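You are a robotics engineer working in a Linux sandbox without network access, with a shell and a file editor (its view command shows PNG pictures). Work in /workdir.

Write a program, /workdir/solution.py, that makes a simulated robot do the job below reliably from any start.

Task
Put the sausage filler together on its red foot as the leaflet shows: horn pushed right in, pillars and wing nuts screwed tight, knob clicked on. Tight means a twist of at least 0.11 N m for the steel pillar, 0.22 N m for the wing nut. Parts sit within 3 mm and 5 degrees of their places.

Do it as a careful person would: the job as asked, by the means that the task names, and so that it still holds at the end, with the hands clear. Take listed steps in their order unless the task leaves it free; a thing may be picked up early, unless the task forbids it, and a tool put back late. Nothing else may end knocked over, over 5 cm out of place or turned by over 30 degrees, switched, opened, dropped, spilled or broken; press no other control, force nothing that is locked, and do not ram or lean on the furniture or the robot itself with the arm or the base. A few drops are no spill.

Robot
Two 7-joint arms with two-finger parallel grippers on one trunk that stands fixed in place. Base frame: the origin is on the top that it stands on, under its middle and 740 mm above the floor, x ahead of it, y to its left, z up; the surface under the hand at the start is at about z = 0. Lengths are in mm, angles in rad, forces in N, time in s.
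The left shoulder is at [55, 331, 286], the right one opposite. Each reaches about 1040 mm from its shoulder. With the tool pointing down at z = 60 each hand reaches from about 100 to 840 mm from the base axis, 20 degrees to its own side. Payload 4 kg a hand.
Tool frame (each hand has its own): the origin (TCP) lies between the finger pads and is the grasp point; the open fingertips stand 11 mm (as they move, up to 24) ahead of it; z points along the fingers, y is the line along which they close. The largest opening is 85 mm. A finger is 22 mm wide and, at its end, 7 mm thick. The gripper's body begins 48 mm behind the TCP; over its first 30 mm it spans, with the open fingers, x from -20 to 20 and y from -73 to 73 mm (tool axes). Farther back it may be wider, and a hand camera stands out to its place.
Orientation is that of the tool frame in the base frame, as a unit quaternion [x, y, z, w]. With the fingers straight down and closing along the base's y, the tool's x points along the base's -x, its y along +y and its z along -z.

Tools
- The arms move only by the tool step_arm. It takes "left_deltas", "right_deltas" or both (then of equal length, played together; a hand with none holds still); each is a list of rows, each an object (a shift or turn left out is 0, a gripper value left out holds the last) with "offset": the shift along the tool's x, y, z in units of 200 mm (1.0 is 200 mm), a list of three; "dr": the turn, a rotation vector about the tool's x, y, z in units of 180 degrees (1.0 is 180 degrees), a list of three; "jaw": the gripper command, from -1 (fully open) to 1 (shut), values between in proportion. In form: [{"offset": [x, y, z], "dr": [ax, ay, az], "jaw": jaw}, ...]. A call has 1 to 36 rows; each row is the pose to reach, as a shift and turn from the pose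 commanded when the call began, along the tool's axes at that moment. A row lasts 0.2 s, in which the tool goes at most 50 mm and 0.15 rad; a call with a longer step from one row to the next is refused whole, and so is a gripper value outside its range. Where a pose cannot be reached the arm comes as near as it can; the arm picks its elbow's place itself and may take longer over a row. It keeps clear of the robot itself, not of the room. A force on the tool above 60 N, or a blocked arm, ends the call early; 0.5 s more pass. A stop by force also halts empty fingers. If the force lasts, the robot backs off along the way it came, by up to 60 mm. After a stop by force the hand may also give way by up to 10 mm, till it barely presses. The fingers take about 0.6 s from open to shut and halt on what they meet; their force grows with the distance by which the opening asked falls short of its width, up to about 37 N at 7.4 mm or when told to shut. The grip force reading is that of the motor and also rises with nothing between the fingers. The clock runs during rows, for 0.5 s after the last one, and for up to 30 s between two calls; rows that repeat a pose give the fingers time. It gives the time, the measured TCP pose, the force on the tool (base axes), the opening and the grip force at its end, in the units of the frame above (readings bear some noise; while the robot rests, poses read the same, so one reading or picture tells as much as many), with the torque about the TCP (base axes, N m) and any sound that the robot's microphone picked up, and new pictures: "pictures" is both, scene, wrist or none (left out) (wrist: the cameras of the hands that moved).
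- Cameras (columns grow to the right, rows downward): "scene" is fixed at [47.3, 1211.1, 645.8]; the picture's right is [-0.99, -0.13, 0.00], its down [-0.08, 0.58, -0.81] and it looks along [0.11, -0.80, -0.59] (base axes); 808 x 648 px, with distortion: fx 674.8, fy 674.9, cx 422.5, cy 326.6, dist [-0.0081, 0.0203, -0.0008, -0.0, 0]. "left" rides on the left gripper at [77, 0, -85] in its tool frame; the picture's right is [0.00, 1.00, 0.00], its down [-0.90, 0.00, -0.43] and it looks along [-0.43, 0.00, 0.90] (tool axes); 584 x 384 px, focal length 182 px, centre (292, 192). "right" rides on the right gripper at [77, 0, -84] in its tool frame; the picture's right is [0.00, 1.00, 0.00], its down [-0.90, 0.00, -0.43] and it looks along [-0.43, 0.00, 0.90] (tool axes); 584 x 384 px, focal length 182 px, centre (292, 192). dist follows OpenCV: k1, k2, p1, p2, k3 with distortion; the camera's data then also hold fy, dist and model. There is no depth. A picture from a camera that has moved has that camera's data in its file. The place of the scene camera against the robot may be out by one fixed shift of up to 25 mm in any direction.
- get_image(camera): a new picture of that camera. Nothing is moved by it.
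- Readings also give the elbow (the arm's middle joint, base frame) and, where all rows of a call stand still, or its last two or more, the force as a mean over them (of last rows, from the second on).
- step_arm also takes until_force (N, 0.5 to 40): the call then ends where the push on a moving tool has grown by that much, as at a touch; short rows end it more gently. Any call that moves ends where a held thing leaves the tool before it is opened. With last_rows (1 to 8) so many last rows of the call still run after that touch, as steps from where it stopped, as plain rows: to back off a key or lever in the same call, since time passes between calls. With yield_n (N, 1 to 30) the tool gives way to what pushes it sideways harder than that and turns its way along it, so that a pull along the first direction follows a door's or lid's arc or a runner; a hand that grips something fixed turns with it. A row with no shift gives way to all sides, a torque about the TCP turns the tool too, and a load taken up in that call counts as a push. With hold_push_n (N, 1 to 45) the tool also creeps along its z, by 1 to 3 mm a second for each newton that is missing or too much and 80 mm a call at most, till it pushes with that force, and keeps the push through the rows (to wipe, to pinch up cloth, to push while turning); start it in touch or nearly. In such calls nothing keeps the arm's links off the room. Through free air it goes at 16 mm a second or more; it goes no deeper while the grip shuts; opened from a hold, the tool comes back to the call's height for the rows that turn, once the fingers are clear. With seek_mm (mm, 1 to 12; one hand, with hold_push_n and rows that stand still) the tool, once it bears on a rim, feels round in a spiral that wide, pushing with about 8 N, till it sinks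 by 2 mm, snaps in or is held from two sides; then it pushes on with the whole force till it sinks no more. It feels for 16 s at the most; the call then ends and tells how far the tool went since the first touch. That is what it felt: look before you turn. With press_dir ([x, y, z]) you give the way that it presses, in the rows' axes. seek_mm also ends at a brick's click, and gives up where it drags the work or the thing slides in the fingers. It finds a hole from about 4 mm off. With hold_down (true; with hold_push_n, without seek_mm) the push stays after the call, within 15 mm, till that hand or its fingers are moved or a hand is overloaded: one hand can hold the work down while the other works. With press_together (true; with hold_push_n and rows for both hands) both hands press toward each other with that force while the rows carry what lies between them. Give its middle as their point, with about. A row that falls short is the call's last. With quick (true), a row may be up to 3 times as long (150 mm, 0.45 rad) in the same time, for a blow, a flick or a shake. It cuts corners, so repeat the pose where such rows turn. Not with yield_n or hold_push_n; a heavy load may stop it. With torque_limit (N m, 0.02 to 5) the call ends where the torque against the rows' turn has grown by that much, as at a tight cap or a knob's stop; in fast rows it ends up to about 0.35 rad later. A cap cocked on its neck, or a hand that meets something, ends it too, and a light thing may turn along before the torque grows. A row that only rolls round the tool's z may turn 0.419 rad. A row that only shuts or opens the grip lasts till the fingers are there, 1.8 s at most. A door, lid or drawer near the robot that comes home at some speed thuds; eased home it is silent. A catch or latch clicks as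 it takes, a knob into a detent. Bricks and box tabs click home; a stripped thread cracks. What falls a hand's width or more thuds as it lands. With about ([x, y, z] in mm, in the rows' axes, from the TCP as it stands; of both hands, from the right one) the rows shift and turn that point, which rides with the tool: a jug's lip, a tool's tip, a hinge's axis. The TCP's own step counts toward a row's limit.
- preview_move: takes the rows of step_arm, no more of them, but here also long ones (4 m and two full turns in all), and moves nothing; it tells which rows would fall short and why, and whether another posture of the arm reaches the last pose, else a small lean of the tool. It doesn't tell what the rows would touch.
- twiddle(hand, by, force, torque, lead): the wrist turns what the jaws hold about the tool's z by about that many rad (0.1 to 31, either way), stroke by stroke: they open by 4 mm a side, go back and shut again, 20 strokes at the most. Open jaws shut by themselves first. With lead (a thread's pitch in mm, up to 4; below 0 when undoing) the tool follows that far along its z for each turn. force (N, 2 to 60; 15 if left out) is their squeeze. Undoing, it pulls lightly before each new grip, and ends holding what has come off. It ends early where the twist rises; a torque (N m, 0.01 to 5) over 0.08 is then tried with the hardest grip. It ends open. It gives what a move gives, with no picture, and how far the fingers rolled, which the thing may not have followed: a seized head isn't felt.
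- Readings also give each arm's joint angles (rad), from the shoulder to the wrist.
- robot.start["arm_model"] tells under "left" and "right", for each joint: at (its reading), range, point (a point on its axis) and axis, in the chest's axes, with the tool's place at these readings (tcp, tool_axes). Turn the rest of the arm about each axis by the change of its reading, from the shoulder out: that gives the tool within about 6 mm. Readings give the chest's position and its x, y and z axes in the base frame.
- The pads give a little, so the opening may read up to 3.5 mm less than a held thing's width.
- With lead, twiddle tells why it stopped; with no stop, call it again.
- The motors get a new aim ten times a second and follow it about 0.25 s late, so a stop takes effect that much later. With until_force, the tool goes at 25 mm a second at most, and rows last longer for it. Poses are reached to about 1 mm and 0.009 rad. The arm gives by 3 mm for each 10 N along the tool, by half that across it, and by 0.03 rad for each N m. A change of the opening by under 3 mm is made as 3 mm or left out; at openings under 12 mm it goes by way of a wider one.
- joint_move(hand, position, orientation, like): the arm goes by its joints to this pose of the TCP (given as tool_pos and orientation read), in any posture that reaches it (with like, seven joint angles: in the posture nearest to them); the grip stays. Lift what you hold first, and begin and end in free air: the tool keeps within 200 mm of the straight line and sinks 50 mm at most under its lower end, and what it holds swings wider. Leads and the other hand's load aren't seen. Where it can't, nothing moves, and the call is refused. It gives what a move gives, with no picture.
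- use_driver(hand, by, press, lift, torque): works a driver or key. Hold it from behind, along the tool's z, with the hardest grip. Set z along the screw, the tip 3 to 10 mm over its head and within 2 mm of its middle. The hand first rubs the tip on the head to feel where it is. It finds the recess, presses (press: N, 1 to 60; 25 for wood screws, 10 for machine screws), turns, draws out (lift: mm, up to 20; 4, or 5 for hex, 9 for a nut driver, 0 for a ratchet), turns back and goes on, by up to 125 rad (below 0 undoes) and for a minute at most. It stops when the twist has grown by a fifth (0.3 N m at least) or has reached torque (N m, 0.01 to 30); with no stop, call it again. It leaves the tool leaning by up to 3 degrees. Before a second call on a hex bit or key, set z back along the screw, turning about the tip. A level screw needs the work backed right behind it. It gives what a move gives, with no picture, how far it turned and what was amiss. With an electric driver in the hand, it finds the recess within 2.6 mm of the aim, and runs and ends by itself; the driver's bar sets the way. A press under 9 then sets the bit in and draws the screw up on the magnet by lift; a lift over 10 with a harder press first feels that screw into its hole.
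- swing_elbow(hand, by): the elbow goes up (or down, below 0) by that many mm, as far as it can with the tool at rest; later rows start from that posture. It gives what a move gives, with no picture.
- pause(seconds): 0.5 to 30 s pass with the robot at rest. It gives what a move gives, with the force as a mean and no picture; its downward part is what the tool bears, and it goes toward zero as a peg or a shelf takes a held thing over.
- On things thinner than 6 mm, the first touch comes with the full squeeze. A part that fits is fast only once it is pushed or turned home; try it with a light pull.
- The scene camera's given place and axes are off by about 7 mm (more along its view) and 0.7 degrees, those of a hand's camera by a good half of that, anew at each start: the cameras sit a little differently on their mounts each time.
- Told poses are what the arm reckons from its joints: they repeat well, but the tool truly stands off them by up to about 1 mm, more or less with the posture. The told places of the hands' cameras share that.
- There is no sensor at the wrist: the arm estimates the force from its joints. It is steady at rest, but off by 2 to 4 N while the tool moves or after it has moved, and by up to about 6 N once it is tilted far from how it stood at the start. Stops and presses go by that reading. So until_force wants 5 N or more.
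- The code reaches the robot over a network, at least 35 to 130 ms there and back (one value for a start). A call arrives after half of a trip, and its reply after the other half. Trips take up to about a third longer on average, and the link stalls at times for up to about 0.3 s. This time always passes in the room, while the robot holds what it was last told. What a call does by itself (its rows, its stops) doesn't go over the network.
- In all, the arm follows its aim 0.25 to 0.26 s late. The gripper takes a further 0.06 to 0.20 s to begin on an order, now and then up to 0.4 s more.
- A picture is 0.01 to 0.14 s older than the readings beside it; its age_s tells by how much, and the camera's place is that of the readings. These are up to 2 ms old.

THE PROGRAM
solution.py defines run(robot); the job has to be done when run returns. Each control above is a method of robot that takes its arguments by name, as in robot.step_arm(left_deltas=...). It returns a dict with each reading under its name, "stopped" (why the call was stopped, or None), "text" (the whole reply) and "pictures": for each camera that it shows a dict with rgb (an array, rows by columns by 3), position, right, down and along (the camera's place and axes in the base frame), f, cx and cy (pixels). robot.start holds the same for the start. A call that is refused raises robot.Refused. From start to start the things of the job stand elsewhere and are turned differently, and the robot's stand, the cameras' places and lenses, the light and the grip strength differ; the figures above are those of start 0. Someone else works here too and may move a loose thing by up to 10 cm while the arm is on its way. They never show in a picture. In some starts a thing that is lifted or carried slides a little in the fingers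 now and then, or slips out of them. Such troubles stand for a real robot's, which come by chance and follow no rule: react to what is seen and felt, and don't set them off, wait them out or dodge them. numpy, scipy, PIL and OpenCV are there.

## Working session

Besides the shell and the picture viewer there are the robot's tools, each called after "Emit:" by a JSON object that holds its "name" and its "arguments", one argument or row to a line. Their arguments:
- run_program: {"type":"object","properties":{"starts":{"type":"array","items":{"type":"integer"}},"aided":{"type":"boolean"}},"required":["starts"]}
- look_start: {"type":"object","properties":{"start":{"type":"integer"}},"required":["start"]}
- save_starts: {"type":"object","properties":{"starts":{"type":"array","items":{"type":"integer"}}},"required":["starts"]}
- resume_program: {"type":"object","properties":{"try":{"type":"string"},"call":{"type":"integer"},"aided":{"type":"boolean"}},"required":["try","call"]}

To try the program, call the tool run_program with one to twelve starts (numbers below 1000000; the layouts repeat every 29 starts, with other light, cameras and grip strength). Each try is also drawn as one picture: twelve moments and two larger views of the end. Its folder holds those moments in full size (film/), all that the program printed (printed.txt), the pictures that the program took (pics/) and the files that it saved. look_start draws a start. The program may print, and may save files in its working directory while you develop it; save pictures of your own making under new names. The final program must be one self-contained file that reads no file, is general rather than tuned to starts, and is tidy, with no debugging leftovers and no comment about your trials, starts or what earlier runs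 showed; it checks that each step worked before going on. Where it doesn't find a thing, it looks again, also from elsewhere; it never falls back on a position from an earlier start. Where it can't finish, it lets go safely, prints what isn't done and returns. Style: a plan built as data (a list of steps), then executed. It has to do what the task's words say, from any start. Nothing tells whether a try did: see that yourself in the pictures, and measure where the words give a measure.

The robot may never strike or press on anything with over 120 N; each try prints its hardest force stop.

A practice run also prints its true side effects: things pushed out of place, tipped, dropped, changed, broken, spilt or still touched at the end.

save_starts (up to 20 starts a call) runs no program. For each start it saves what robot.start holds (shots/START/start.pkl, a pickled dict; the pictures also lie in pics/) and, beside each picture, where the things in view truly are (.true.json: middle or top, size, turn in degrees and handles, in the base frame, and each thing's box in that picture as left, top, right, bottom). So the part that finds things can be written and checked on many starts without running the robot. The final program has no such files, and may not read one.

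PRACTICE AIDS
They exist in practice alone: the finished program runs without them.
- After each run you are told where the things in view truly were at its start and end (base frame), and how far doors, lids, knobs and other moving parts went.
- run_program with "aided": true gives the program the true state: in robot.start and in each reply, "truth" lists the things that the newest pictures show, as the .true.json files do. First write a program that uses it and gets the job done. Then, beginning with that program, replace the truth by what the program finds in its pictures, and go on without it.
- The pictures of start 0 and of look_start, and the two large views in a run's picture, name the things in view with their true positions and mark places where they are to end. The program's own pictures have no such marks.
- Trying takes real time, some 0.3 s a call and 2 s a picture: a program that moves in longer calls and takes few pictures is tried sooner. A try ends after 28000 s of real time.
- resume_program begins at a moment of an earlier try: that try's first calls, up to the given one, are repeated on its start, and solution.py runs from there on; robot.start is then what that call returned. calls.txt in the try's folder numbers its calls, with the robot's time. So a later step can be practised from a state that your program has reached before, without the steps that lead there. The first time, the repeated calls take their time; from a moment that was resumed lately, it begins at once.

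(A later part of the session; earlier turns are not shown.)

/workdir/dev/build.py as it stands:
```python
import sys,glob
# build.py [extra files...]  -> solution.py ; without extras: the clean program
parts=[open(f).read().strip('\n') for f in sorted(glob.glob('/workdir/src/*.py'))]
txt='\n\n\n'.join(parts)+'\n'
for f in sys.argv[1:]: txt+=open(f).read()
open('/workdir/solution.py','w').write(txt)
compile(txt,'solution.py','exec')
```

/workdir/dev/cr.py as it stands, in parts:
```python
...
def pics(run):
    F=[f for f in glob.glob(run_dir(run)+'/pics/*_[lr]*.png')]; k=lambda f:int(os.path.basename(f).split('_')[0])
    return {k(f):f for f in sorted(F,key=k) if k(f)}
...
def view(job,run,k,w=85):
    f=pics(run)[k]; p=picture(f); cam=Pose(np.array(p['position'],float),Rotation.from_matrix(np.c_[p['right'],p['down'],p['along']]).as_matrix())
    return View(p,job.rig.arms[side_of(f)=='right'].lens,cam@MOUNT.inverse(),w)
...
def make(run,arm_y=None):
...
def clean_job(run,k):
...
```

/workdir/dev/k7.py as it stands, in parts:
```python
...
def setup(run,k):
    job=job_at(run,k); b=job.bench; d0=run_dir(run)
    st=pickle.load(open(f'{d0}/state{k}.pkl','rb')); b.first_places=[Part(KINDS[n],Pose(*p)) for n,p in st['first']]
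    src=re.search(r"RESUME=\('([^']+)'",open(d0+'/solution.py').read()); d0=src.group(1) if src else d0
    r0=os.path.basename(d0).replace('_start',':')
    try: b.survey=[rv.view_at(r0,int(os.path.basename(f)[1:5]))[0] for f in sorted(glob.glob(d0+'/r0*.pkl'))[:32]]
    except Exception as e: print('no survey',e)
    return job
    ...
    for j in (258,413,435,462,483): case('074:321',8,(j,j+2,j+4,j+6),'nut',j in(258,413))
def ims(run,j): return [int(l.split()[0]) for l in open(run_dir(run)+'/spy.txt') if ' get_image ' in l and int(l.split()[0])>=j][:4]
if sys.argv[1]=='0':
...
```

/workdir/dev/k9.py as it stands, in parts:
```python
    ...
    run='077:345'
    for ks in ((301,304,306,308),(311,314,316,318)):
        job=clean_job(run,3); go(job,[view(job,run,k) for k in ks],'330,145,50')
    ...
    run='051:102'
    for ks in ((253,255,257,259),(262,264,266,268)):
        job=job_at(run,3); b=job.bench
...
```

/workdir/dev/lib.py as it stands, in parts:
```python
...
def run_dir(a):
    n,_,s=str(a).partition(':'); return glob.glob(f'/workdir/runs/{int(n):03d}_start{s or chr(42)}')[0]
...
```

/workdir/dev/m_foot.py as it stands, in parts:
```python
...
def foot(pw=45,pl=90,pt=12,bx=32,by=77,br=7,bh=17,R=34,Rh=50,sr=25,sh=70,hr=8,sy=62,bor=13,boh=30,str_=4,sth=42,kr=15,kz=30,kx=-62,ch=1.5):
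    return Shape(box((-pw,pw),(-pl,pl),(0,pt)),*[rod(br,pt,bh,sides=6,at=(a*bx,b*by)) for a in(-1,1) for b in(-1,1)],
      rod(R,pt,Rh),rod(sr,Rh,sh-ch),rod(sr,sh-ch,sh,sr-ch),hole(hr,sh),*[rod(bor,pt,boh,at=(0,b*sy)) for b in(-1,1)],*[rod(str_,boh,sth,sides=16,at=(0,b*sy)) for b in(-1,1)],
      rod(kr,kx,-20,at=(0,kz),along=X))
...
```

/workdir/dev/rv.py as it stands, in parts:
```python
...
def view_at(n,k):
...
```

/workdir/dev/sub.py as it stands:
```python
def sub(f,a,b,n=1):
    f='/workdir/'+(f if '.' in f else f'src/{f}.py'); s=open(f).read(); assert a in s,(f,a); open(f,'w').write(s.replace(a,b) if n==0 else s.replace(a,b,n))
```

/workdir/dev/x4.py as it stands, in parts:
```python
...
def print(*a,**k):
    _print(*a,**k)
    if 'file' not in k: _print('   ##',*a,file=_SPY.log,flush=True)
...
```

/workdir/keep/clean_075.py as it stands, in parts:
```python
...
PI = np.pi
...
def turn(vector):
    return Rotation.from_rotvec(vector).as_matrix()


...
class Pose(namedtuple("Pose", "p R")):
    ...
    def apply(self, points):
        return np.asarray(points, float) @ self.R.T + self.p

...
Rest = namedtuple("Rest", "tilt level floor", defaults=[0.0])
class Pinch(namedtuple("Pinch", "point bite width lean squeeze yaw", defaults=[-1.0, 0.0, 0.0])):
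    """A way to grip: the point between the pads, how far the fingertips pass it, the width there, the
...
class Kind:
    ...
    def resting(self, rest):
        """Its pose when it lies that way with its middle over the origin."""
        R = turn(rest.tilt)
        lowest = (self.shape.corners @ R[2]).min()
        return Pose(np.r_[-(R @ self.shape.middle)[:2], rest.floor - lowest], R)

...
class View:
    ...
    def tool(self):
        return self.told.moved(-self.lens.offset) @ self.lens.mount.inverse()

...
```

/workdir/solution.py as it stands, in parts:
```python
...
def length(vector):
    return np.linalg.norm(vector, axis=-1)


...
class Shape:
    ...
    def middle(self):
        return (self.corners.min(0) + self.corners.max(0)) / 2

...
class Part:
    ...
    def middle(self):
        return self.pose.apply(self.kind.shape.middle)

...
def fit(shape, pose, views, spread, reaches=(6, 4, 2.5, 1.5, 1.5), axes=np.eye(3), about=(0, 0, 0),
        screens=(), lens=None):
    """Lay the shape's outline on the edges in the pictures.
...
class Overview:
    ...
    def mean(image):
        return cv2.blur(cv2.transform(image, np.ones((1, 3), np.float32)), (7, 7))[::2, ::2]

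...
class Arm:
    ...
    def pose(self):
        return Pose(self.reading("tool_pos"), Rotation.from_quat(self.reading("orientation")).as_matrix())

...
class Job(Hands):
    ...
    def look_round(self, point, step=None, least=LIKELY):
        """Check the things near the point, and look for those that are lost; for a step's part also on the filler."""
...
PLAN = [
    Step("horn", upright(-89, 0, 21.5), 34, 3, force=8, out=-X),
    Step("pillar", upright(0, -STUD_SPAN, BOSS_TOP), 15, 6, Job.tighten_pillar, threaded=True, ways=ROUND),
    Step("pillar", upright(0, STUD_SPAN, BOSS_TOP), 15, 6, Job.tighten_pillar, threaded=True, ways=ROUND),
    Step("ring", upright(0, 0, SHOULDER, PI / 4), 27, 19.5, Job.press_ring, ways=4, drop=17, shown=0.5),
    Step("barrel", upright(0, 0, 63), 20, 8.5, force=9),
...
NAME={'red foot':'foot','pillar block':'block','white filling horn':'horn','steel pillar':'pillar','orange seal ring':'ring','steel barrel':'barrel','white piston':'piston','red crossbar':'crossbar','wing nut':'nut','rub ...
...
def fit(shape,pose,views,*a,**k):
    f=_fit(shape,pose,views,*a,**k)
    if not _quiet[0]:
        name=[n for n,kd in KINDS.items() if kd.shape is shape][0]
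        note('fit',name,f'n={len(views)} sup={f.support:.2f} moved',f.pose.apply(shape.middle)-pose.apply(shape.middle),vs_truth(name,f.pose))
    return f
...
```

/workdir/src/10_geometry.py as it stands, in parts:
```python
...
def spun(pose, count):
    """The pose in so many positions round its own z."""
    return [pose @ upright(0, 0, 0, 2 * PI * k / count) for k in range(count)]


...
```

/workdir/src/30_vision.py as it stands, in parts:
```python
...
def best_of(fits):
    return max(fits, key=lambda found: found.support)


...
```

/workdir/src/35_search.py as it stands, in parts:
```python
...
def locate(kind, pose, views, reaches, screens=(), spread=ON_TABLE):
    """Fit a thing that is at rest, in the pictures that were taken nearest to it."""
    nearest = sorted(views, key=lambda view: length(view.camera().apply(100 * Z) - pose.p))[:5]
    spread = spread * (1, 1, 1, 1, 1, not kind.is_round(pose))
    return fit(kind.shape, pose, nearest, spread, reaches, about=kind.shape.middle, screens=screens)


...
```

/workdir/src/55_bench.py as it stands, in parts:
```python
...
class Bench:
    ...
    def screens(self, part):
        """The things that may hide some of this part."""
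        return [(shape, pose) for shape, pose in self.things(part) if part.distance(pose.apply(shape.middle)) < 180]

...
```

```bash
cd /workdir && grep -n "> take\|DRAG\|confirm ring\|search \|##\|# truth\|fit ring\|feel\|> set_down\|hold_push" runs/080_start345/spy.txt | cut -c1-230 | head -48
```

```text
1:   ## horn: done
2:   ## pillar: done
3:   ## pillar: done
17:   # search ring LOST
20:   # search ring LOST
22:   # search ring (array([330., 145.,  50.]), 'err [ 0.45  0.08 -0.43] yaw -50.8/162.0 tilt 77.4/78 z0 [16.0, 84.0]')
23:   # truth {'name': 'orange seal ring', 'centre': [330.0, 145.0, 50.0], 'size': [60.0, 60.0, 8.0], 'yaw': 162.0, 'tilt': 78, 'foot_top_z': [16.0, 84.0]}
36:   # confirm ring n=4 sup=0.54 moved [-0.01  0.04  0.  ] err [ 0.44  0.12 -0.43] yaw -51.4/162.0 tilt 77.4/78 z0 [16.0, 84.0]
39:   # truth {'name': 'orange seal ring', 'centre': [330.0, 145.0, 50.0], 'size': [60.0, 60.0, 8.0], 'yaw': 162.0, 'tilt': 78, 'foot_top_z': [16.0, 84.0]}
41:   # DRAG [351.62 162.03  79.72] [394.92 137.03  79.72] 0.0
44:   # confirm ring n=1 sup=0.47 moved [ 0.69 -0.01  0.  ] err [ 1.13  0.11 -0.43] yaw -50.4/162.0 tilt 77.4/78 z0 [16.0, 84.0]
47:   # feel False short [ 0.37  0.44 -0.27] 
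50:   # confirm ring n=1 sup=0.51 moved [-0.63  0.87  0.  ] err [ 0.5   0.97 -0.43] yaw -51.9/162.0 tilt 77.4/78 z0 [16.0, 84.0]
52:   # feel False short [ 0.46  0.01 -0.37] 
55:   # feel False short [ 0.16  0.21 -0.27] 
56:27 828.1 step_arm {'left_deltas': 18, 'hold_push_n': 8, 'press_dir': [0.0056573804008178, -4.000976238202093e-05, 0.9999839960950473]} p=[395.4, 137.6, 47.0] F=[-0.8, 1.2, -0.2] T=[-0.14, -0.08, 0.01] w=0.0 g=22.7 q=0.52,0.60,-
76:   # search ring (array([356., 106.,  14.]), 'err [1.03 0.25 0.03] yaw -1.9/-66.0 tilt 20.0/160 z0 [-4.0, 32.0]')
77:   # truth {'name': 'orange seal ring', 'centre': [355.0, 106.0, 14.0], 'size': [60.0, 60.0, 8.0], 'yaw': -66.0, 'tilt': 160, 'foot_top_z': [-4.0, 32.0]}
78:   # > take ring right tilt 0 fits True [354.75 106.74  10.27]->[311.24 170.37  55.  ]
86:   # confirm ring n=1 sup=0.77 moved [-0.1   0.17  0.  ] err [0.93 0.42 0.03] yaw -16.0/-66.0 tilt 20.0/160 z0 [-4.0, 32.0]
89:   # feel False short [-0.59 -1.04 -0.49] 
92:   # confirm ring n=1 sup=0.63 moved [ 0.52 -0.07  0.  ] err [1.45 0.35 0.03] yaw -16.0/-66.0 tilt 20.0/160 z0 [-4.0, 32.0]
94:   # feel False short [-0.21 -0.58 -0.19] 
103:   # feel False short [-0.09 -0.    0.66] [309.99 170.15 100.6 ]
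107:   # fit ring n=1 sup=0.45 moved [ 0.26 -0.01  0.19] err [-0.11  0.12 -0.52] yaw 45.3/-2.0 tilt 0.9/176 z0 [94.0, 107.0]
108:   # fit ring n=1 sup=0.47 moved [0.21 0.2  0.99] err [-0.15  0.32  0.27] yaw 45.2/-2.0 tilt 2.3/176 z0 [94.0, 107.0]
109:   # fit ring n=1 sup=0.45 moved [-0.01 -0.07 -0.05] err [-0.37  0.06 -5.77] yaw 45.2/-2.0 tilt 4.2/176 z0 [94.0, 107.0]
110:   # fit ring n=1 sup=0.23 moved [-1.59 -1.83 -0.7 ] err [ -1.96  -1.7  -11.41] yaw 45.2/-2.0 tilt 8.9/176 z0 [94.0, 107.0]
115:   # feel True short [-0.33  0.45 20.21] [310.06 170.74  72.27]
123:   # feel False short [-0.54 -0.03 -0.11] 
126:   # feel True short [-0.74 -0.03 13.79] 
127:72 927.6 step_arm {'right_deltas': 6, 'hold_push_n': 9} p=[310.6, 170.5, 96.1] F=[-1.5, -3.7, 8.8] T=[0.1, -0.14, -0.1] w=46.3 g=1.6 q=1.09,0.79,-0.03,1.38,0.01,0.97,-0.33 
128:73 929.4 step_arm {'right_deltas': 6, 'hold_push_n': 9} p=[310.2, 170.4, 83.9] F=[-1.2, 0.0, 6.6] T=[-0.14, -0.05, -0.13] w=51.7 g=0.3 q=1.09,0.81,-0.02,1.39,0.02,0.94,-0.33 
129:74 931.2 step_arm {'right_deltas': 6, 'hold_push_n': 9} p=[311.0, 170.0, 82.6] F=[-2.0, -1.0, 9.7] T=[0.0, -0.04, -0.12] w=56.0 g=2.6 q=1.09,0.81,-0.03,1.38,0.02,0.95,-0.33 
135:   # fit ring n=1 sup=0.48 moved [-1.02 -2.47 -0.34] err [-0.77 -2.24 -0.34] yaw 45.4/-2.0 tilt 0.9/180 z0 [55.0, 63.0]
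136:   ## ring: done
137:   ## barrel: done
138:   ## piston: done
139:   ## crossbar: done
140:   ## nut: done
141:   ## nut: done
142:   ## buffer: done
143:   ## knob: done
```

```bash
cd /workdir
cat > dev/p.py <<'E'
from sub import sub
sub('20_parts','''point bite width lean squeeze yaw pitch", defaults=[-1.0, 0.0, 0.0, 0.0])):''','''point bite width lean squeeze yaw", defaults=[-1.0, 0.0, 0.0])):''')
sub('20_parts','''and the turns about z and then y from closing along y."""''','''and the turn from closing along y."""''')
sub('20_parts','''Rest(1.25 * Y, 52, leans=True)),
         (Pinch((0, 27.1, 4), 0.5, 5.3, 0), Pinch((-28, 0, 4), 5, 7.5, yaw=PI / 2, pitch=-1.43))),''','''Rest(1.25 * Y, 52, leans=True)),
         (Pinch((0, 27.1, 4), 0.5, 5.3, 0),)),''')
sub('60_moves','turn(pinch.pitch * Y) @ pointing_down','pointing_down')
sub('60_moves','for rest in rests if not rest.floor]','for rest in rests if not (rest.floor or rest.leans)]')
E
cd dev && python3 p.py && cd .. && diff -r keep/src_075 src; cd dev; cat > k11.py <<'E'
import numpy as np
def load(t):
    g={}; exec(t,g); return g
import glob
old=load(open('/workdir/keep/clean_075.py').read()); new=load('\n'.join(open(f).read() for f in sorted(glob.glob('/workdir/src/*.py'))))
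for play in (12,6):
  for name in old['KINDS']:
    L=[]
    for g in (old,new):
        k=g['KINDS'][name]; flat=k.resting(k.rests[0]); s=set()
        for gr in g['grips'](k,play):
            t=flat@gr.tool
            if g['is_feasible'](t) and t.apply(g['reach_points'](gr))[:,2].min()>=1: s.add((round(float(gr.tilt),2),*gr.tool.p.round(2).tolist(),round(float(gr.flaw),2)))
        L.append((s,len(g['grips'](k,play))))
    if L[0]!=L[1]: print(play,name,L[0][1],L[1][1],'flat-feasible same' if L[0][0]==L[1][0] else (L[0][0]^L[1][0]))
E
python3 k11.py; (python3 k9.py 0 > out/k9_0.txt 2>&1 &  python3 k9.py 1 > out/k9_1.txt 2>&1; wait); cut -c1-200 out/k9_0.txt out/k9_1.txt
```

```text
diff -r keep/src_075/20_parts.py src/20_parts.py
41,42c41,43
< # A way to lie: the turn from upright, the height at which the outline shows best, what it stands on.
< Rest = namedtuple("Rest", "tilt level floor", defaults=[0.0])
---
> # A way to lie: the turn from upright, the height at which the outline shows best, what it stands on,
> # and whether it needs the foot to lean on.
> Rest = namedtuple("Rest", "tilt level floor leans", defaults=[0.0, False])
92c93,94
<     Kind("ring", RING, ORANGE, ROUND, (Rest(UP, 6),), (Pinch((0, 27.1, 4), 0.5, 5.3, 0),)),
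---
>     Kind("ring", RING, ORANGE, ROUND, (Rest(UP, 6), Rest(1.25 * Y, 52, leans=True)),
>          (Pinch((0, 27.1, 4), 0.5, 5.3, 0),)),
diff -r keep/src_075/35_search.py src/35_search.py
79,81c79,81
<     def sightings(self, kind, rests, count=10):
<         """The places where the colours speak most for such a thing."""
<         rim = round(RIM / PIXEL)
---
>     def sightings(self, kind, rest, count=10):
>         """The places where the colours speak most for such a thing lying that way."""
>         rim, lying = round(RIM / PIXEL), kind.resting(rest)
83,94c83,92
<         for rest in rests:
<             lying = kind.resting(rest)
<             period, radius = 2 * PI / len(kind.alike(lying)), length(lying.apply(kind.shape.corners)[:, :2]).max()
<             step = period if kind.is_round(lying) else min(0.3, 9 / radius)
<             poses = [upright(0, 0, 0, yaw) @ lying for yaw in np.arange(0, period, step)]
<             picture = keyed(self.picture(rest.level), kind.tint) if self.pieces else self.picture(rest.level)
<             scores = np.array([self.likeness(picture, sketch(kind, pose)) for pose in poses], np.float32)
<             best = scores.max(0)
<             peaks = zip(*np.nonzero((best == grow(best, 3)) & (best > 0.1) & within))
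<             for peak in sorted(peaks, key=lambda peak: -best[peak])[:count]:
<                 pose = poses[scores[:, *peak].argmax()].moved([self.xs[peak], self.ys[peak], 0])
<                 yield Sighting(best[peak], Part(kind, pose))
---
>         period, radius = 2 * PI / len(kind.alike(lying)), length(lying.apply(kind.shape.corners)[:, :2]).max()
>         step = period if kind.is_round(lying) else min(0.3, 9 / radius)
>         poses = [upright(0, 0, 0, yaw) @ lying for yaw in np.arange(0, period, step)]
>         picture = keyed(self.picture(rest.level), kind.tint) if self.pieces else self.picture(rest.level)
>         scores = np.array([self.likeness(picture, sketch(kind, pose)) for pose in poses], np.float32)
>         best = scores.max(0)
>         peaks = zip(*np.nonzero((best == grow(best, 3)) & (best > 0.1) & within))
>         for peak in sorted(peaks, key=lambda peak: -best[peak])[:count]:
>             pose = poses[scores[:, *peak].argmax()].moved([self.xs[peak], self.ys[peak], 0])
>             yield Sighting(best[peak], Part(kind, pose))
diff -r keep/src_075/55_bench.py src/55_bench.py
116a117,123
>     def steady_sightings(self, overview, kind, rest, floor):
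>         """The sightings of such a thing, lying that way at that height, that would neither fall nor tip over."""
>         for sighting in overview.sightings(kind, Rest(rest.tilt, rest.level + floor, rest.floor + floor)):
>             tips = rest.leans and self.foot.distance(sighting.part.middle) > 90
>             if not tips and (not floor or self.is_borne(sighting.part)):
>                 yield sighting
> 
119,124c126,129
<         sightings = []
<         for kind, floor in product({part.kind: None for part in parts if part.lost}, floors):
<             rests = [Rest(rest.tilt, rest.level + floor, rest.floor + floor) for rest in kind.rests
<                      if strayed or not (floor or rest.tilt.any())]
<             sightings += [self.examine(sighting, overview.views, strayed, least) for sighting in
<                           overview.sightings(kind, rests) if not floor or self.is_borne(sighting.part)]
---
>         sightings = [self.examine(sighting, overview.views, strayed, least)
>                      for kind, floor in product({part.kind: None for part in parts if part.lost}, floors)
>                      for rest in kind.rests if strayed or not (floor or rest.tilt.any())
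>                      for sighting in self.steady_sightings(overview, kind, rest, floor)]
diff -r keep/src_075/60_moves.py src/60_moves.py
90c90
<         for lying in [part.kind.resting(rest) for rest in rests if not rest.floor]:
---
>         for lying in [part.kind.resting(rest) for rest in rests if not (rest.floor or rest.leans)]:
158c158
<                   for arm, poke, top in product(self.arms, pokes(), tops) if 0 < top.p[2] < 65]
---
>                   for arm, poke, top in product(self.arms, pokes(), tops) if 0 < top.p[2] < 85]
12 ring 26 48 flat-feasible same
6 ring 26 48 flat-feasible same
330,145,50 (array([331.3, 145. ,  49.4]), array([ 0.61, -0.76,  0.24])) 26 s [(0.18, 0.5, 331, 145, 49, 76), (0.18, 0.5, 330, 146, 50, 79), (0.15, 0.39, 331, 145, 50, 76), (0.08, 0.39, 335, 145, 42, 7
    left 0 0 0.0 [352. 162. 103.] [ 0.  0. -1.] [396. 137.  79.] 0.0 False 23 s
    right 17 5.3 30.0 [410. 119.  60.] [-0.45  0.57 -0.69] [210. 100.   0.] 0.0 False 2 s
    right 17 5.3 0.0 [191.  81.  27.] [ 0.  0. -1.] [311. 170.  55.] 0.0 True 0 s
330,145,50 (array([331.9, 145.3,  47.8]), array([ 0.61, -0.76,  0.23])) 26 s [(0.17, 0.5, 332, 145, 48, 76), (0.16, 0.48, 330, 146, 49, 78), (0.15, 0.39, 331, 145, 49, 76), (0.08, 0.39, 335, 145, 42, 
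    left 0 0 0.0 [353. 162. 102.] [ 0.  0. -1.] [396. 137.  78.] 0.0 False 22 s
    right 17 5.3 45.0 [409. 122.  64.] [-0.33  0.41 -0.85] [200. 260.   0.] 0.0 False 1 s
    right 17 5.3 0.0 [219. 241.  27.] [ 0.  0. -1.] [311. 170.  55.] 0.0 True 0 s
285,-133,41 (array([ 284.2, -132.9,   41.7]), array([-0.11, -0.94,  0.32])) 25 s [(0.18, 0.45, 284, -133, 42, 71), (0.18, 0.45, 284, -133, 42, 71), (0.18, 0.44, 284, -133, 41, 70), (0.1, 0.44, 283, -1
Traceback (most recent call last):
  File "/workdir/dev/k9.py", line 30, in <module>
    go(job,[rv.view_at(run,k)[0] for k in ks],'285,-133,41')
    ~~^^^^^^^^^^^^^^^^^^^^^^^^^^^^^^^^^^^^^^^^^^^^^^^^^^^^^^
  File "/workdir/dev/k9.py", line 16, in go
    m=job.planner.unblocked_move([part],PLAN[3]); tl=m.start@m.grip.tool
  File "<string>", line 1234, in unblocked_move
lib.Trouble: there is no room to move the ring
```

```bash
cd /workdir/dev && cat > p.py <<'E'
from sub import sub
sub('20_parts','''         (Pinch((0, 27.1, 4), 0.5, 5.3, 0),)),''','''         (Pinch((0, 27.1, 4), 0.5, 5.3, 0), Pinch((0, -27.1, 4), 0.5, 5.3))),''')
E
python3 p.py; sed -i 's/for ks in ((301,304,306,308),(311,314,316,318))/for ks in ((301,304,306,308),)/; s/for ks in ((253,255,257,259),(262,264,266,268))/for ks in ((253,255,257,259),)/' k9.py; (python3 k9.py 0 > out/k9_0.txt 2>&1 &  python3 k9.py 1 > out/k9_1.txt 2>&1; wait); cut -c1-200 out/k9_0.txt out/k9_1.txt
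```

```text
330,145,50 (array([331.3, 145. ,  49.4]), array([ 0.61, -0.76,  0.24])) 25 s [(0.18, 0.5, 331, 145, 49, 76), (0.18, 0.5, 330, 146, 50, 79), (0.15, 0.39, 331, 145, 50, 76), (0.08, 0.39, 335, 145, 42, 7
    left 0 0 0.0 [352. 162. 103.] [ 0.  0. -1.] [396. 137.  79.] 0.0 False 42 s
    right 17 5.3 30.0 [367.  86.  60.] [-0.45  0.57 -0.69] [200.   0.   0.] 0.0 False 3 s
    right 17 5.3 0.0 [214.  24.  27.] [ 0.  0. -1.] [311. 170.  55.] 0.0 True 1 s
285,-133,41 (array([ 284.2, -132.9,   41.7]), array([-0.11, -0.94,  0.32])) 24 s [(0.18, 0.45, 284, -133, 42, 71), (0.18, 0.45, 284, -133, 42, 71), (0.18, 0.44, 284, -133, 41, 70), (0.1, 0.44, 283, -1
    left 17 5.3 60.0 [ 256. -142.   65.] [ 0.02  0.2  -0.98] [200. -30.   0.] 0.0 False 3 s
    left 17 5.3 0.0 [207. -56.  27.] [ 0.  0. -1.] [ 310. -180.   55.] 0.0 True 1 s
```

```bash
cd /workdir/dev && cat > k12.py <<'E'
import sys; half=int(sys.argv[1]); sys.argv[1]='x'
src=open('k7.py').read().split('if 0:')[0]; exec(src)
def ims(run,j): return [int(l.split()[0]) for l in open(run_dir(run)+'/spy.txt') if ' get_image ' in l and int(l.split()[0])>=j][:4]
def case2(run,k,j):
    job=setup(run,k); b=job.bench
    V=[rv.view_at(run,i) for i in ims(run,j)]; views=[v for v,_ in V]; point=np.mean([v.tool.p for v in views],0)
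    part=b.parts[5]; part.lost=True; part.pose=None
    if not b.survey: print(run,'no survey'); return
    job.arm=next(iter(job.feet)); job.circle=lambda a,p:views
    t=time.time(); job.look_round(point,PLAN[3])
    T=[(t['centre'],t['tilt']) for t in V[0][1] if rv.NAME.get(t['name'])=='ring']
    print(run,j,'LOST' if part.lost else (part.middle.round(),np.degrees(np.arccos(np.clip(part.pose.R[2,2],-1,1))).round()),T,round(time.time()-t),flush=True)
C=[('074:321',11),('074:321',53),('061:97',240),('049:70',455),('078:345',37),('078:345',66),('080:345',29),('065:115',0)]
for run,j in C[half:-1:2]:
    try: case2(run,3,j)
    except Exception as e: print(run,j,'ERR',repr(e))
E
(timeout 200 python3 k12.py 0 > out/k9_0.txt 2>&1 &  timeout 200 python3 k12.py 1 > out/k9_1.txt 2>&1; wait); cut -c1-200 out/k9_0.txt out/k9_1.txt; cd .. && python3 dev/build.py && awk 'length>120' solution.py | wc -l; wc -l solution.py; python3 -m pyflakes solution.py 2>&1 | head; grep -c "_SPY\|TRUTH\|open(" solution.py
```

```text
no survey [Errno 2] No such file or directory: '/workdir/runs/073_start321/r0000.pkl'
074:321 no survey
061:97 240 (array([298., 508.,  14.]), np.float64(20.0)) [([298.0, 509.0, 13.0], 162)] 21
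no survey [Errno 2] No such file or directory: '/workdir/runs/077_start345/r0000.pkl'
078:345 no survey
no survey [Errno 2] No such file or directory: '/workdir/runs/077_start345/r0000.pkl'
080:345 no survey
no survey [Errno 2] No such file or directory: '/workdir/runs/073_start321/r0000.pkl'
074:321 no survey
049:70 455 (array([488., 134.,  20.]), np.float64(34.0)) [([487.0, 134.0, 20.0], 35)] 18
no survey [Errno 2] No such file or directory: '/workdir/runs/077_start345/r0000.pkl'
078:345 no survey
0
1876 solution.py
python3.13: No module named pyflakes
0
```

```bash
cd /workdir/dev && python3 - <<'E'
s=open('k12.py').read()
s=s.replace("    if not b.survey: print(run,'no survey'); return\n","""    if not b.survey:
        import cr; r0={'321':'073:321','345':'077:345'}[run[-3:]]; cj=cr.clean_job(r0,3); b.survey=cj.bench.survey
""").replace("C=[('074:321',11),('074:321',53),('061:97',240),('049:70',455),","C=[('074:321',11),('074:321',53),")
open('k12.py','w').write(s)
E
(timeout 200 python3 k12.py 0 > out/k9_0.txt 2>&1 &  timeout 200 python3 k12.py 1 > out/k9_1.txt 2>&1; wait); grep -hv "no survey" out/k9_0.txt out/k9_1.txt | cut -c1-200
```

```text
074:321 11 (array([ 271., -215.,   12.]), np.float64(15.0)) [([271.0, -215.0, 12.0], 164)] 4
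078:345 37 (array([363., 114.,  15.]), np.float64(19.0)) [([363.0, 113.0, 14.0], 160)] 4
080:345 29 (array([356., 106.,  14.]), np.float64(20.0)) [([355.0, 106.0, 14.0], 160)] 5
074:321 53 (array([267., -62.,  13.]), np.float64(18.0)) [([267.0, -62.0, 13.0], 19)] 25
078:345 66 (array([354., 113.,  16.]), np.float64(0.0)) [([353.0, 113.0, 16.0], 180)] 4
```

```bash
cd /workdir && python3 dev/build.py && cp solution.py keep/clean_081.py && rm -rf keep/src_081 && cp -r src keep/src_081 && tail -15 solution.py
```

```text
]


def run(robot):
    job, left = Job(robot, PLAN), list(PLAN)
    try:
        job.get_bearings()
        while left:
            job.do(left[0])
            print(f"{left.pop(0).kind}: done")
    except Trouble as trouble:
        print(f"Stopped, as {trouble}. Not done: {', '.join(step.kind for step in left)}.")
    job.withdraw()
    for doubt in job.doubts:
        print(f"Perhaps not done: {doubt}.")
```

Emit:
{"name": "run_program", "arguments": {
  "starts": [357,360,363]
}}

```text
start 357: the program ran to its end; ended at 1466 s after 678 calls; force stops 0; side effects: none; picture: runs/081_start357/film.png
truly, at the start (base frame, mm): orange seal ring middle [189.0, -29.0, 4.0], turned -140.0 degrees; steel barrel middle [340.0, -12.0, 45.0], turned 85.0 degrees; white piston middle [449.0, 226.0, 66.0], turned -161.0 degrees; red crossbar middle [113.0, 184.0, 7.0], turned -23.0 degrees; rubber buffer middle [430.0, 119.0, 7.0], turned -127.0 degrees; white filling horn middle [239.0, 353.0, 13.0], turned -59.0 degrees; steel pillar middle [342.0, 323.0, 88.0], turned -96.0 degrees; steel pillar middle [401.0, 317.0, 88.0], turned -96.0 degrees; wing nut middle [253.0, 498.0, 11.0], turned 59.0 degrees; wing nut middle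 [317.0, 487.0, 11.0], turned 62.0 degrees; wooden push knob middle [366.0, -112.0, 17.0], turned 99.0 degrees; notched end panel middle [412.0, 625.0, 112.0], turned 90.0 degrees; notched end panel middle [452.0, 625.0, 112.0], turned 90.0 degrees; clear front panel middle [372.0, 625.0, 112.0], turned 90.0 degrees; white back panel middle [332.0, 625.0, 112.0], turned 90.0 degrees; pillar block middle [371.0, 320.0, 13.0], turned -6.0 degrees
truly, at the end (base frame, mm): orange seal ring middle [310.0, 170.0, 59.0], turned -110.0 degrees; steel barrel middle [310.0, 170.0, 108.0], turned 10.0 degrees; white piston middle [310.0, 170.0, 141.0], turned 110.0 degrees; red crossbar middle [310.0, 170.0, 161.0], turned 90.0 degrees; rubber buffer middle [310.0, 170.0, 175.0], turned 71.0 degrees; white filling horn middle [220.0, 170.0, 32.0], turned -90.0 degrees; steel pillar middle [310.0, 232.0, 102.0], turned 134.0 degrees; steel pillar middle [310.0, 108.0, 102.0], turned 15.0 degrees; wing nut middle [310.0, 108.0, 178.0], turned 44.0 degrees; wing nut middle [310.0, 232.0, 178.0], turned 44.0 degrees; wooden push knob middle [310.0, 170.0, 210.0], turned 24.0 degrees; biltong box leaflet middle [202.0, 1015.0, 133.0], turned 90.0 degrees; white back panel middle [332.0, 625.0, 112.0], turned 90.0 degrees; clear front panel middle [372.0, 625.0, 112.0], turned 90.0 degrees; notched end panel middle [412.0, 625.0, 112.0], turned 90.0 degrees; biltong box frame middle [492.0, 895.0, 112.0], turned 90.0 degrees
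horn: done
pillar: done
pillar: done
ring: done
barrel: done
piston: done
crossbar: done
nut: done
nut: done
buffer: done
knob: done

start 360: the program ran to its end; ended at 3227 s after 1450 calls; force stops 0; side effects: none; picture: runs/081_start360/film.png
truly, at the start (base frame, mm): orange seal ring middle [143.0, -87.0, 4.0], turned -82.0 degrees; steel barrel middle [124.0, 58.0, 45.0], turned -129.0 degrees; white piston middle [254.0, -111.0, 66.0], turned -85.0 degrees; red crossbar middle [166.0, 294.0, 7.0], turned -89.0 degrees; rubber buffer middle [328.0, -100.0, 7.0], turned 166.0 degrees; white filling horn middle [258.0, 336.0, 13.0], turned -86.0 degrees; steel pillar middle [341.0, 227.0, 88.0], turned -79.0 degrees; steel pillar middle [400.0, 238.0, 88.0], turned -79.0 degrees; wing nut middle [261.0, 397.0, 11.0], turned 116.0 degrees; wing nut middle [515.0, 370.0, 11.0], turned -148.0 degrees; wooden push knob middle [377.0, -191.0, 17.0], turned 120.0 degrees; notched end panel middle [452.0, 525.0, 112.0], turned 90.0 degrees; notched end panel middle [412.0, 525.0, 112.0], turned 90.0 degrees; clear front panel middle [372.0, 525.0, 112.0], turned 90.0 degrees; biltong box lid middle [610.0, 530.0, 14.0], turned 90.0 degrees; sausage filler leaflet middle [600.0, 51.0, 133.0], turned -83.0 degrees
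truly, at the end (base frame, mm): 
horn: the part slipped out of the fingers
horn: done
pillar: done
pillar: done
ring: the part slipped out of the fingers
ring: the piston did not come down as meant
ring: the grip on the ring reads 0.0 mm
ring: the grip on the ring reads 0.0 mm
ring: the part slipped out of the fingers
ring: done
barrel: done
piston: done
crossbar: the right arm does not reach [167. 293. 310.]
crossbar: the right arm does not reach [167. 293. 310.]
crossbar: the part slipped out of the fingers
crossbar: done
nut: done
nut: the nut is not where it was
nut: the part slipped out of the fingers
nut: the grip on the nut reads 16.8 mm
nut: done
buffer: the grip on the buffer reads 19.6 mm
buffer: the grip on the buffer reads 19.2 mm
buffer: the part slipped out of the fingers
buffer: the grip on the buffer reads 19.2 mm
buffer: the fingers are empty
buffer: done
knob: done

start 363: the program ran to its end; ended at 1470 s after 691 calls; force stops 0; side effects: none; picture: runs/081_start363/film.png
truly, at the start (base frame, mm): orange seal ring middle [177.0, -432.0, 4.0], turned -103.0 degrees; steel barrel middle [385.0, -114.0, 45.0], turned -128.0 degrees; white piston middle [297.0, -351.0, 66.0], turned -173.0 degrees; red crossbar middle [91.0, -175.0, 7.0], turned -56.0 degrees; rubber buffer middle [402.0, -298.0, 7.0], turned 57.0 degrees; white filling horn middle [299.0, 48.0, 13.0], turned -88.0 degrees; steel pillar middle [324.0, -23.0, 88.0], turned -85.0 degrees; steel pillar middle [384.0, -18.0, 88.0], turned -85.0 degrees; wing nut middle [212.0, 68.0, 11.0], turned -142.0 degrees; wing nut middle [242.0, 149.0, 11.0], turned -94.0 degrees; wooden push knob middle [401.0, -416.0, 17.0], turned -140.0 degrees; sausage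 filler leaflet middle [593.0, -179.0, 133.0], turned -89.0 degrees; green resistor block middle [364.0, -546.0, 11.0], turned -87.0 degrees; blue link middle [357.0, -630.0, 8.0], turned -94.0 degrees; blue link middle [302.0, -547.0, 8.0], turned -87.0 degrees; blue link middle [295.0, -627.0, 8.0], turned -89.0 degrees
truly, at the end (base frame, mm): orange seal ring middle [310.0, -181.0, 59.0], turned 5.0 degrees; steel barrel middle [310.0, -180.0, 108.0], turned -128.0 degrees; white piston middle [310.0, -180.0, 141.0], turned -67.0 degrees; red crossbar middle [310.0, -181.0, 161.0], turned -91.0 degrees; rubber buffer middle [310.0, -180.0, 175.0], turned -143.0 degrees; white filling horn middle [220.0, -180.0, 32.0], turned -90.0 degrees; steel pillar middle [310.0, -118.0, 102.0], turned -90.0 degrees; steel pillar middle [310.0, -242.0, 102.0], turned 31.0 degrees; wing nut middle [310.0, -242.0, 178.0], turned -8.0 degrees; wing nut middle [310.0, -118.0, 178.0], turned -53.0 degrees; wooden push knob middle [310.0, -180.0, 210.0], turned -140.0 degrees; circuit leaflet middle [568.0, -830.0, 133.0], turned -90.0 degrees; blue link middle [235.0, -630.0, 8.0], turned -87.0 degrees; blue link middle [295.0, -627.0, 8.0], turned -89.0 degrees; blue link middle [357.0, -630.0, 8.0], turned -94.0 degrees
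horn: done
pillar: done
pillar: done
ring: done
barrel: done
piston: done
crossbar: the crossbar is not where it was
crossbar: done
nut: done
nut: done
buffer: done
knob: done
```

```bash
cd /workdir && cmp solution.py keep/clean_081.py && echo "solution = clean v4" && ls runs/081_start360/film && ls runs/081_start360/pics | sort -n | tail -8 && cat runs/081_start360/printed.txt | tail -8
```

```text
solution = clean v4
00_0s.png
01_57s.png
02_136s.png
03_227s.png
04_361s.png
05_740s.png
06_1165s.png
07_1511s.png
08_1877s.png
09_2197s.png
10_2700s.png
11_3227s.png
1482_left.json
1482_left.png
1486_left.json
1486_left.png
1495_left.json
1495_left.png
1512_left.json
1512_left.png
nut: done
buffer: the grip on the buffer reads 19.6 mm
buffer: the grip on the buffer reads 19.2 mm
buffer: the part slipped out of the fingers
buffer: the grip on the buffer reads 19.2 mm
buffer: the fingers are empty
buffer: done
knob: done
```

View /workdir/runs/081_start360/film.png

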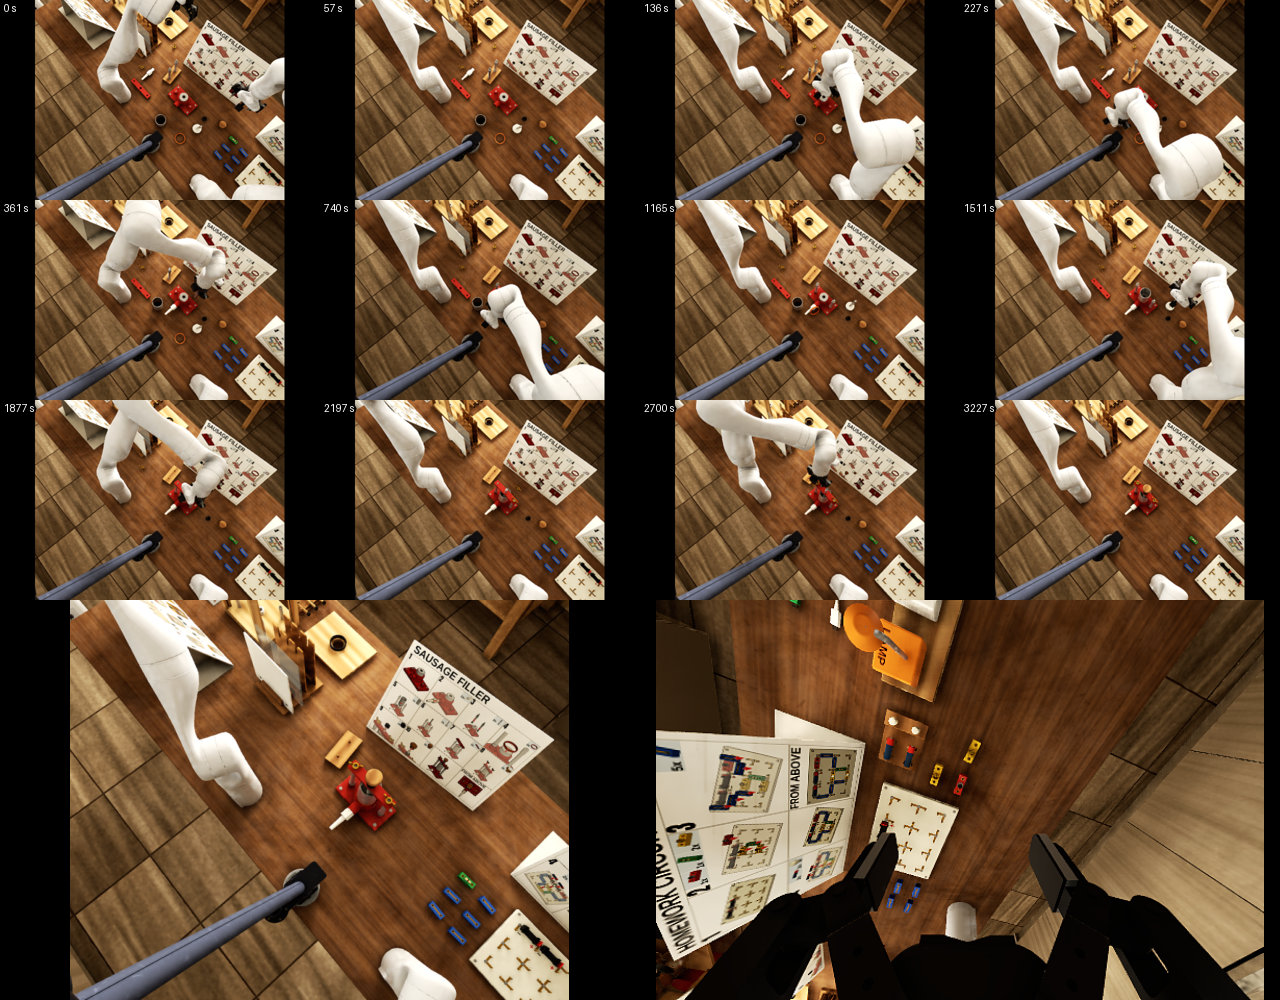

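```bash
cd /workdir/dev && cat > k13.py <<'E'
from cr import *
run='081:360'; make(run); job=clean_job(run,11); b=job.bench
P=list(pics(run)); print(P[-12:])
near=[k for k in P[-14:]]
V={k:view(job,run,k) for k in near}
for k,v in V.items(): print(k,v.tool.p.round(),end=' | ')
print('\nfoot',b.foot.pose.p)
last=P[-1]; prev=P[-4]
for p in b.parts[2:]:
    ks=[last] if p.kind.name=='knob' else [last,prev]
    vs=[V[k] for k in ks]
    poses=spun(p.pose,12) if p.kind.name in('nut','pillar') else [p.pose]
    f=best_of([locate(p.kind,q,vs,(6,4,2.5,1.5,1.5),b.screens(p),np.array([4,4,4,.08,.08,.3])) for q in poses])
    print(p.kind.name,'support %.2f'%f.support,'off',(f.pose.apply(p.kind.shape.middle)-p.middle).round(1),'tilt %.1f'%np.degrees(np.arccos(min(1,f.pose.R[2,2]))))
ims=[]
for k in (P[-4],P[-1]):
    im=cv2.imread(pics(run)[k])[60:320,162:422]; ims.append(cv2.resize((255*(im/255.)**0.7).astype(np.uint8),(640,640),interpolation=cv2.INTER_CUBIC))
im=cv2.imread(run_dir(run)+'/film/11_3227s.png'); h,w=im.shape[:2]; cx,cy=int(w*0.59),int(h*0.49); r=int(w*0.09)
ims.append(cv2.resize(im[cy-r:cy+r,cx-r:cx+r],(640,640),interpolation=cv2.INTER_CUBIC))
cv2.imwrite('/workdir/dev/out/a.png',np.hstack(ims))
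E
timeout 150 python3 k13.py
```

```text
[1435, 1437, 1439, 1441, 1448, 1452, 1462, 1474, 1482, 1486, 1495, 1512]
1421 [ 347. -110.  189.] | 1425 [ 347. -110.   71.] | 1435 [311.  70. 224.] | 1437 [311.  70. 224.] | 1439 [310.  70. 224.] | 1441 [311.  70. 224.] | 1448 [319.  65. 228.] | 1452 [318.  65. 269.] | 1462 [310.  70. 253.] | 1474 [309.  70. 224.] | 1482 [ 379. -191.  189.] | 1486 [ 378. -192.   85.] | 1495 [312.  70. 268.] | 1512 [312.  70. 275.] | 
foot [310.92  69.94   0.  ]
horn support 0.18 off [ 3.2 -0.9  0.3] tilt 4.4
pillar support 0.00 off [0.3 0.1 0. ] tilt 0.5
pillar support 0.66 off [0.3 0.3 0.9] tilt 0.1
ring support 0.65 off [-0.3  0.9  0.6] tilt 1.6
barrel support 0.68 off [-0.4  0.5  0.7] tilt 0.3
piston support 0.00 off [0. 0. 0.] tilt 0.0
crossbar support 0.61 off [ 0.  -0.1  5.5] tilt 4.3
nut support 0.76 off [-0.1 -0.5  0.4] tilt 0.4
nut support 0.71 off [ 0.4 -0.8 -0.1] tilt 2.5
buffer support 0.52 off [ 0.1 -0.3  0.9] tilt 6.7
knob support 0.80 off [-0.1  0.5  0.8] tilt 1.4
```

View /workdir/dev/out/a.png

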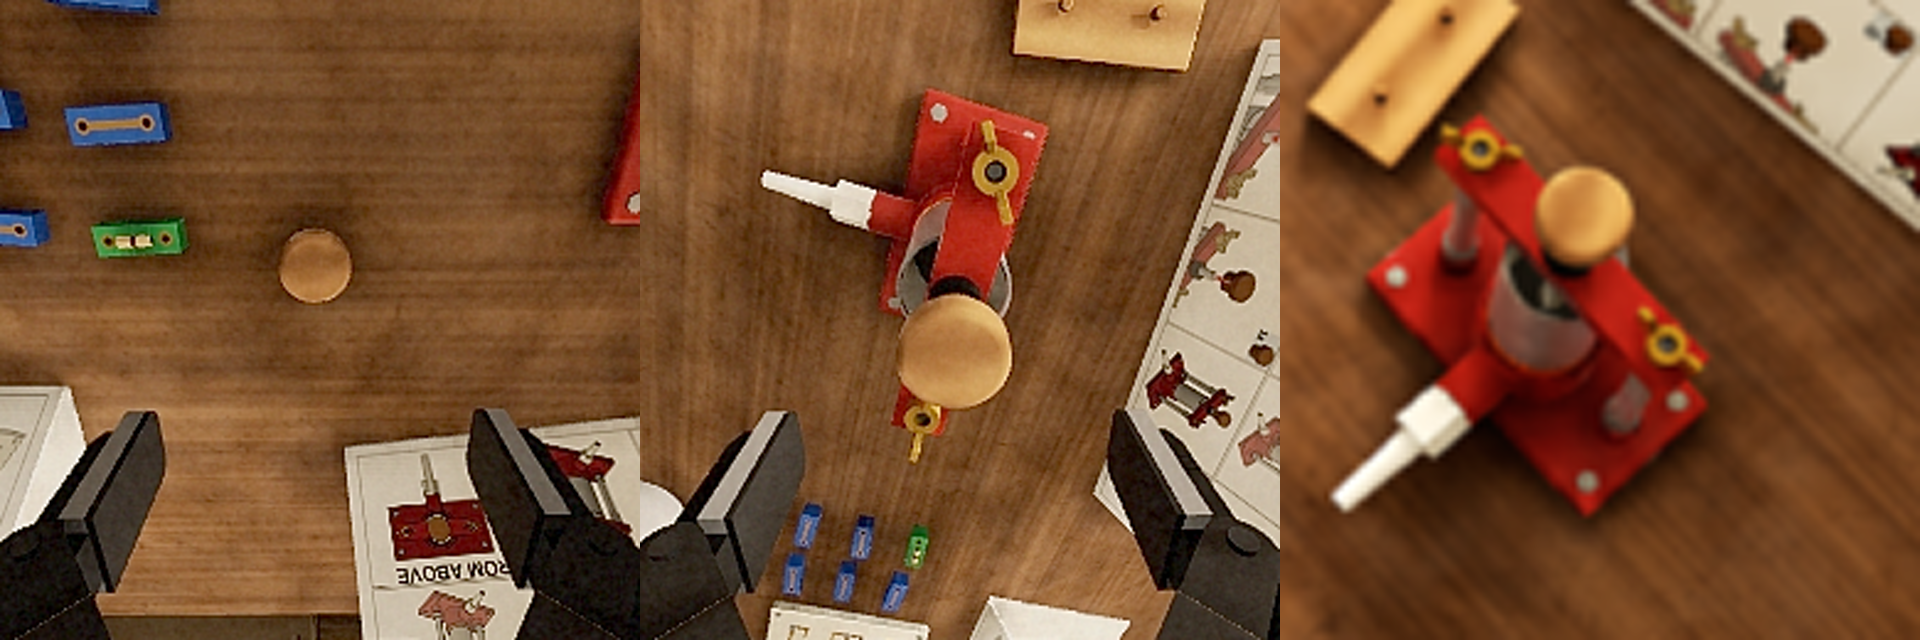

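```bash
cd /workdir/dev && cat > k14.py <<'E'
from cr import *
run='081:360'; job=clean_job(run,11); b=job.bench
P=list(pics(run)); A={k:view(job,run,k) for k in P[40:]}
over=[k for k in P[40:] if length((A[k].tool.p-b.foot.pose.p)[:2])<110]
def show(p,ks):
    vs=[A[k] for k in ks]; poses=spun(p.pose,12) if p.kind.name in('nut','pillar') else [p.pose]
    scr=b.screens(p) if ks[-1]==P[-1] else [q.thing for q in b.parts[:5] if q is not p]
    f=best_of([fit(p.kind.shape,q,vs,np.array([4,4,4,.08,.08,.3]),(4,2.5,1.5,1.5),about=p.kind.shape.middle,screens=scr) for q in poses])
    print(p.kind.name,len(ks),'views, support %.2f'%f.support,'off',(f.pose.apply(p.kind.shape.middle)-p.middle).round(1),'tilt %.1f'%np.degrees(np.arccos(min(1,f.pose.R[2,2]))),flush=True)
late=[k for k in over if k>1250]
print([(k,A[k].tool.p.round().astype(int).tolist(),pics(run)[k][-9:-4]) for k in late])
high=[k for k in late if A[k].tool.p[2]>245]
show(b.parts[8],high); show(b.parts[2],high); show(b.parts[11],[1474,1495,1512])
for p in b.parts[3:5]: show(p,high)
E
timeout 120 python3 k14.py; cd .. && cmp solution.py keep/clean_081.py && echo unchanged
```

```text
[(1325, [311, 132, 232], '_left'), (1435, [311, 70, 224], '_left'), (1437, [311, 70, 224], '_left'), (1439, [310, 70, 224], '_left'), (1441, [311, 70, 224], '_left'), (1448, [319, 65, 228], 'right'), (1452, [318, 65, 269], 'right'), (1462, [310, 70, 253], 'right'), (1474, [309, 70, 224], 'right'), (1495, [312, 70, 268], '_left'), (1512, [312, 70, 275], '_left')]
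crossbar 4 views, support 0.51 off [-0.3 -0.8  1.7] tilt 3.1
horn 4 views, support 0.19 off [0.4 0.5 2.9] tilt 4.4
buffer 3 views, support 0.60 off [-1.   0.6  0.6] tilt 1.7
pillar 4 views, support 0.56 off [-1.1 -0.2  0.5] tilt 1.1
pillar 4 views, support 0.52 off [ 5.6  1.  -2.8] tilt 5.5
unchanged
```

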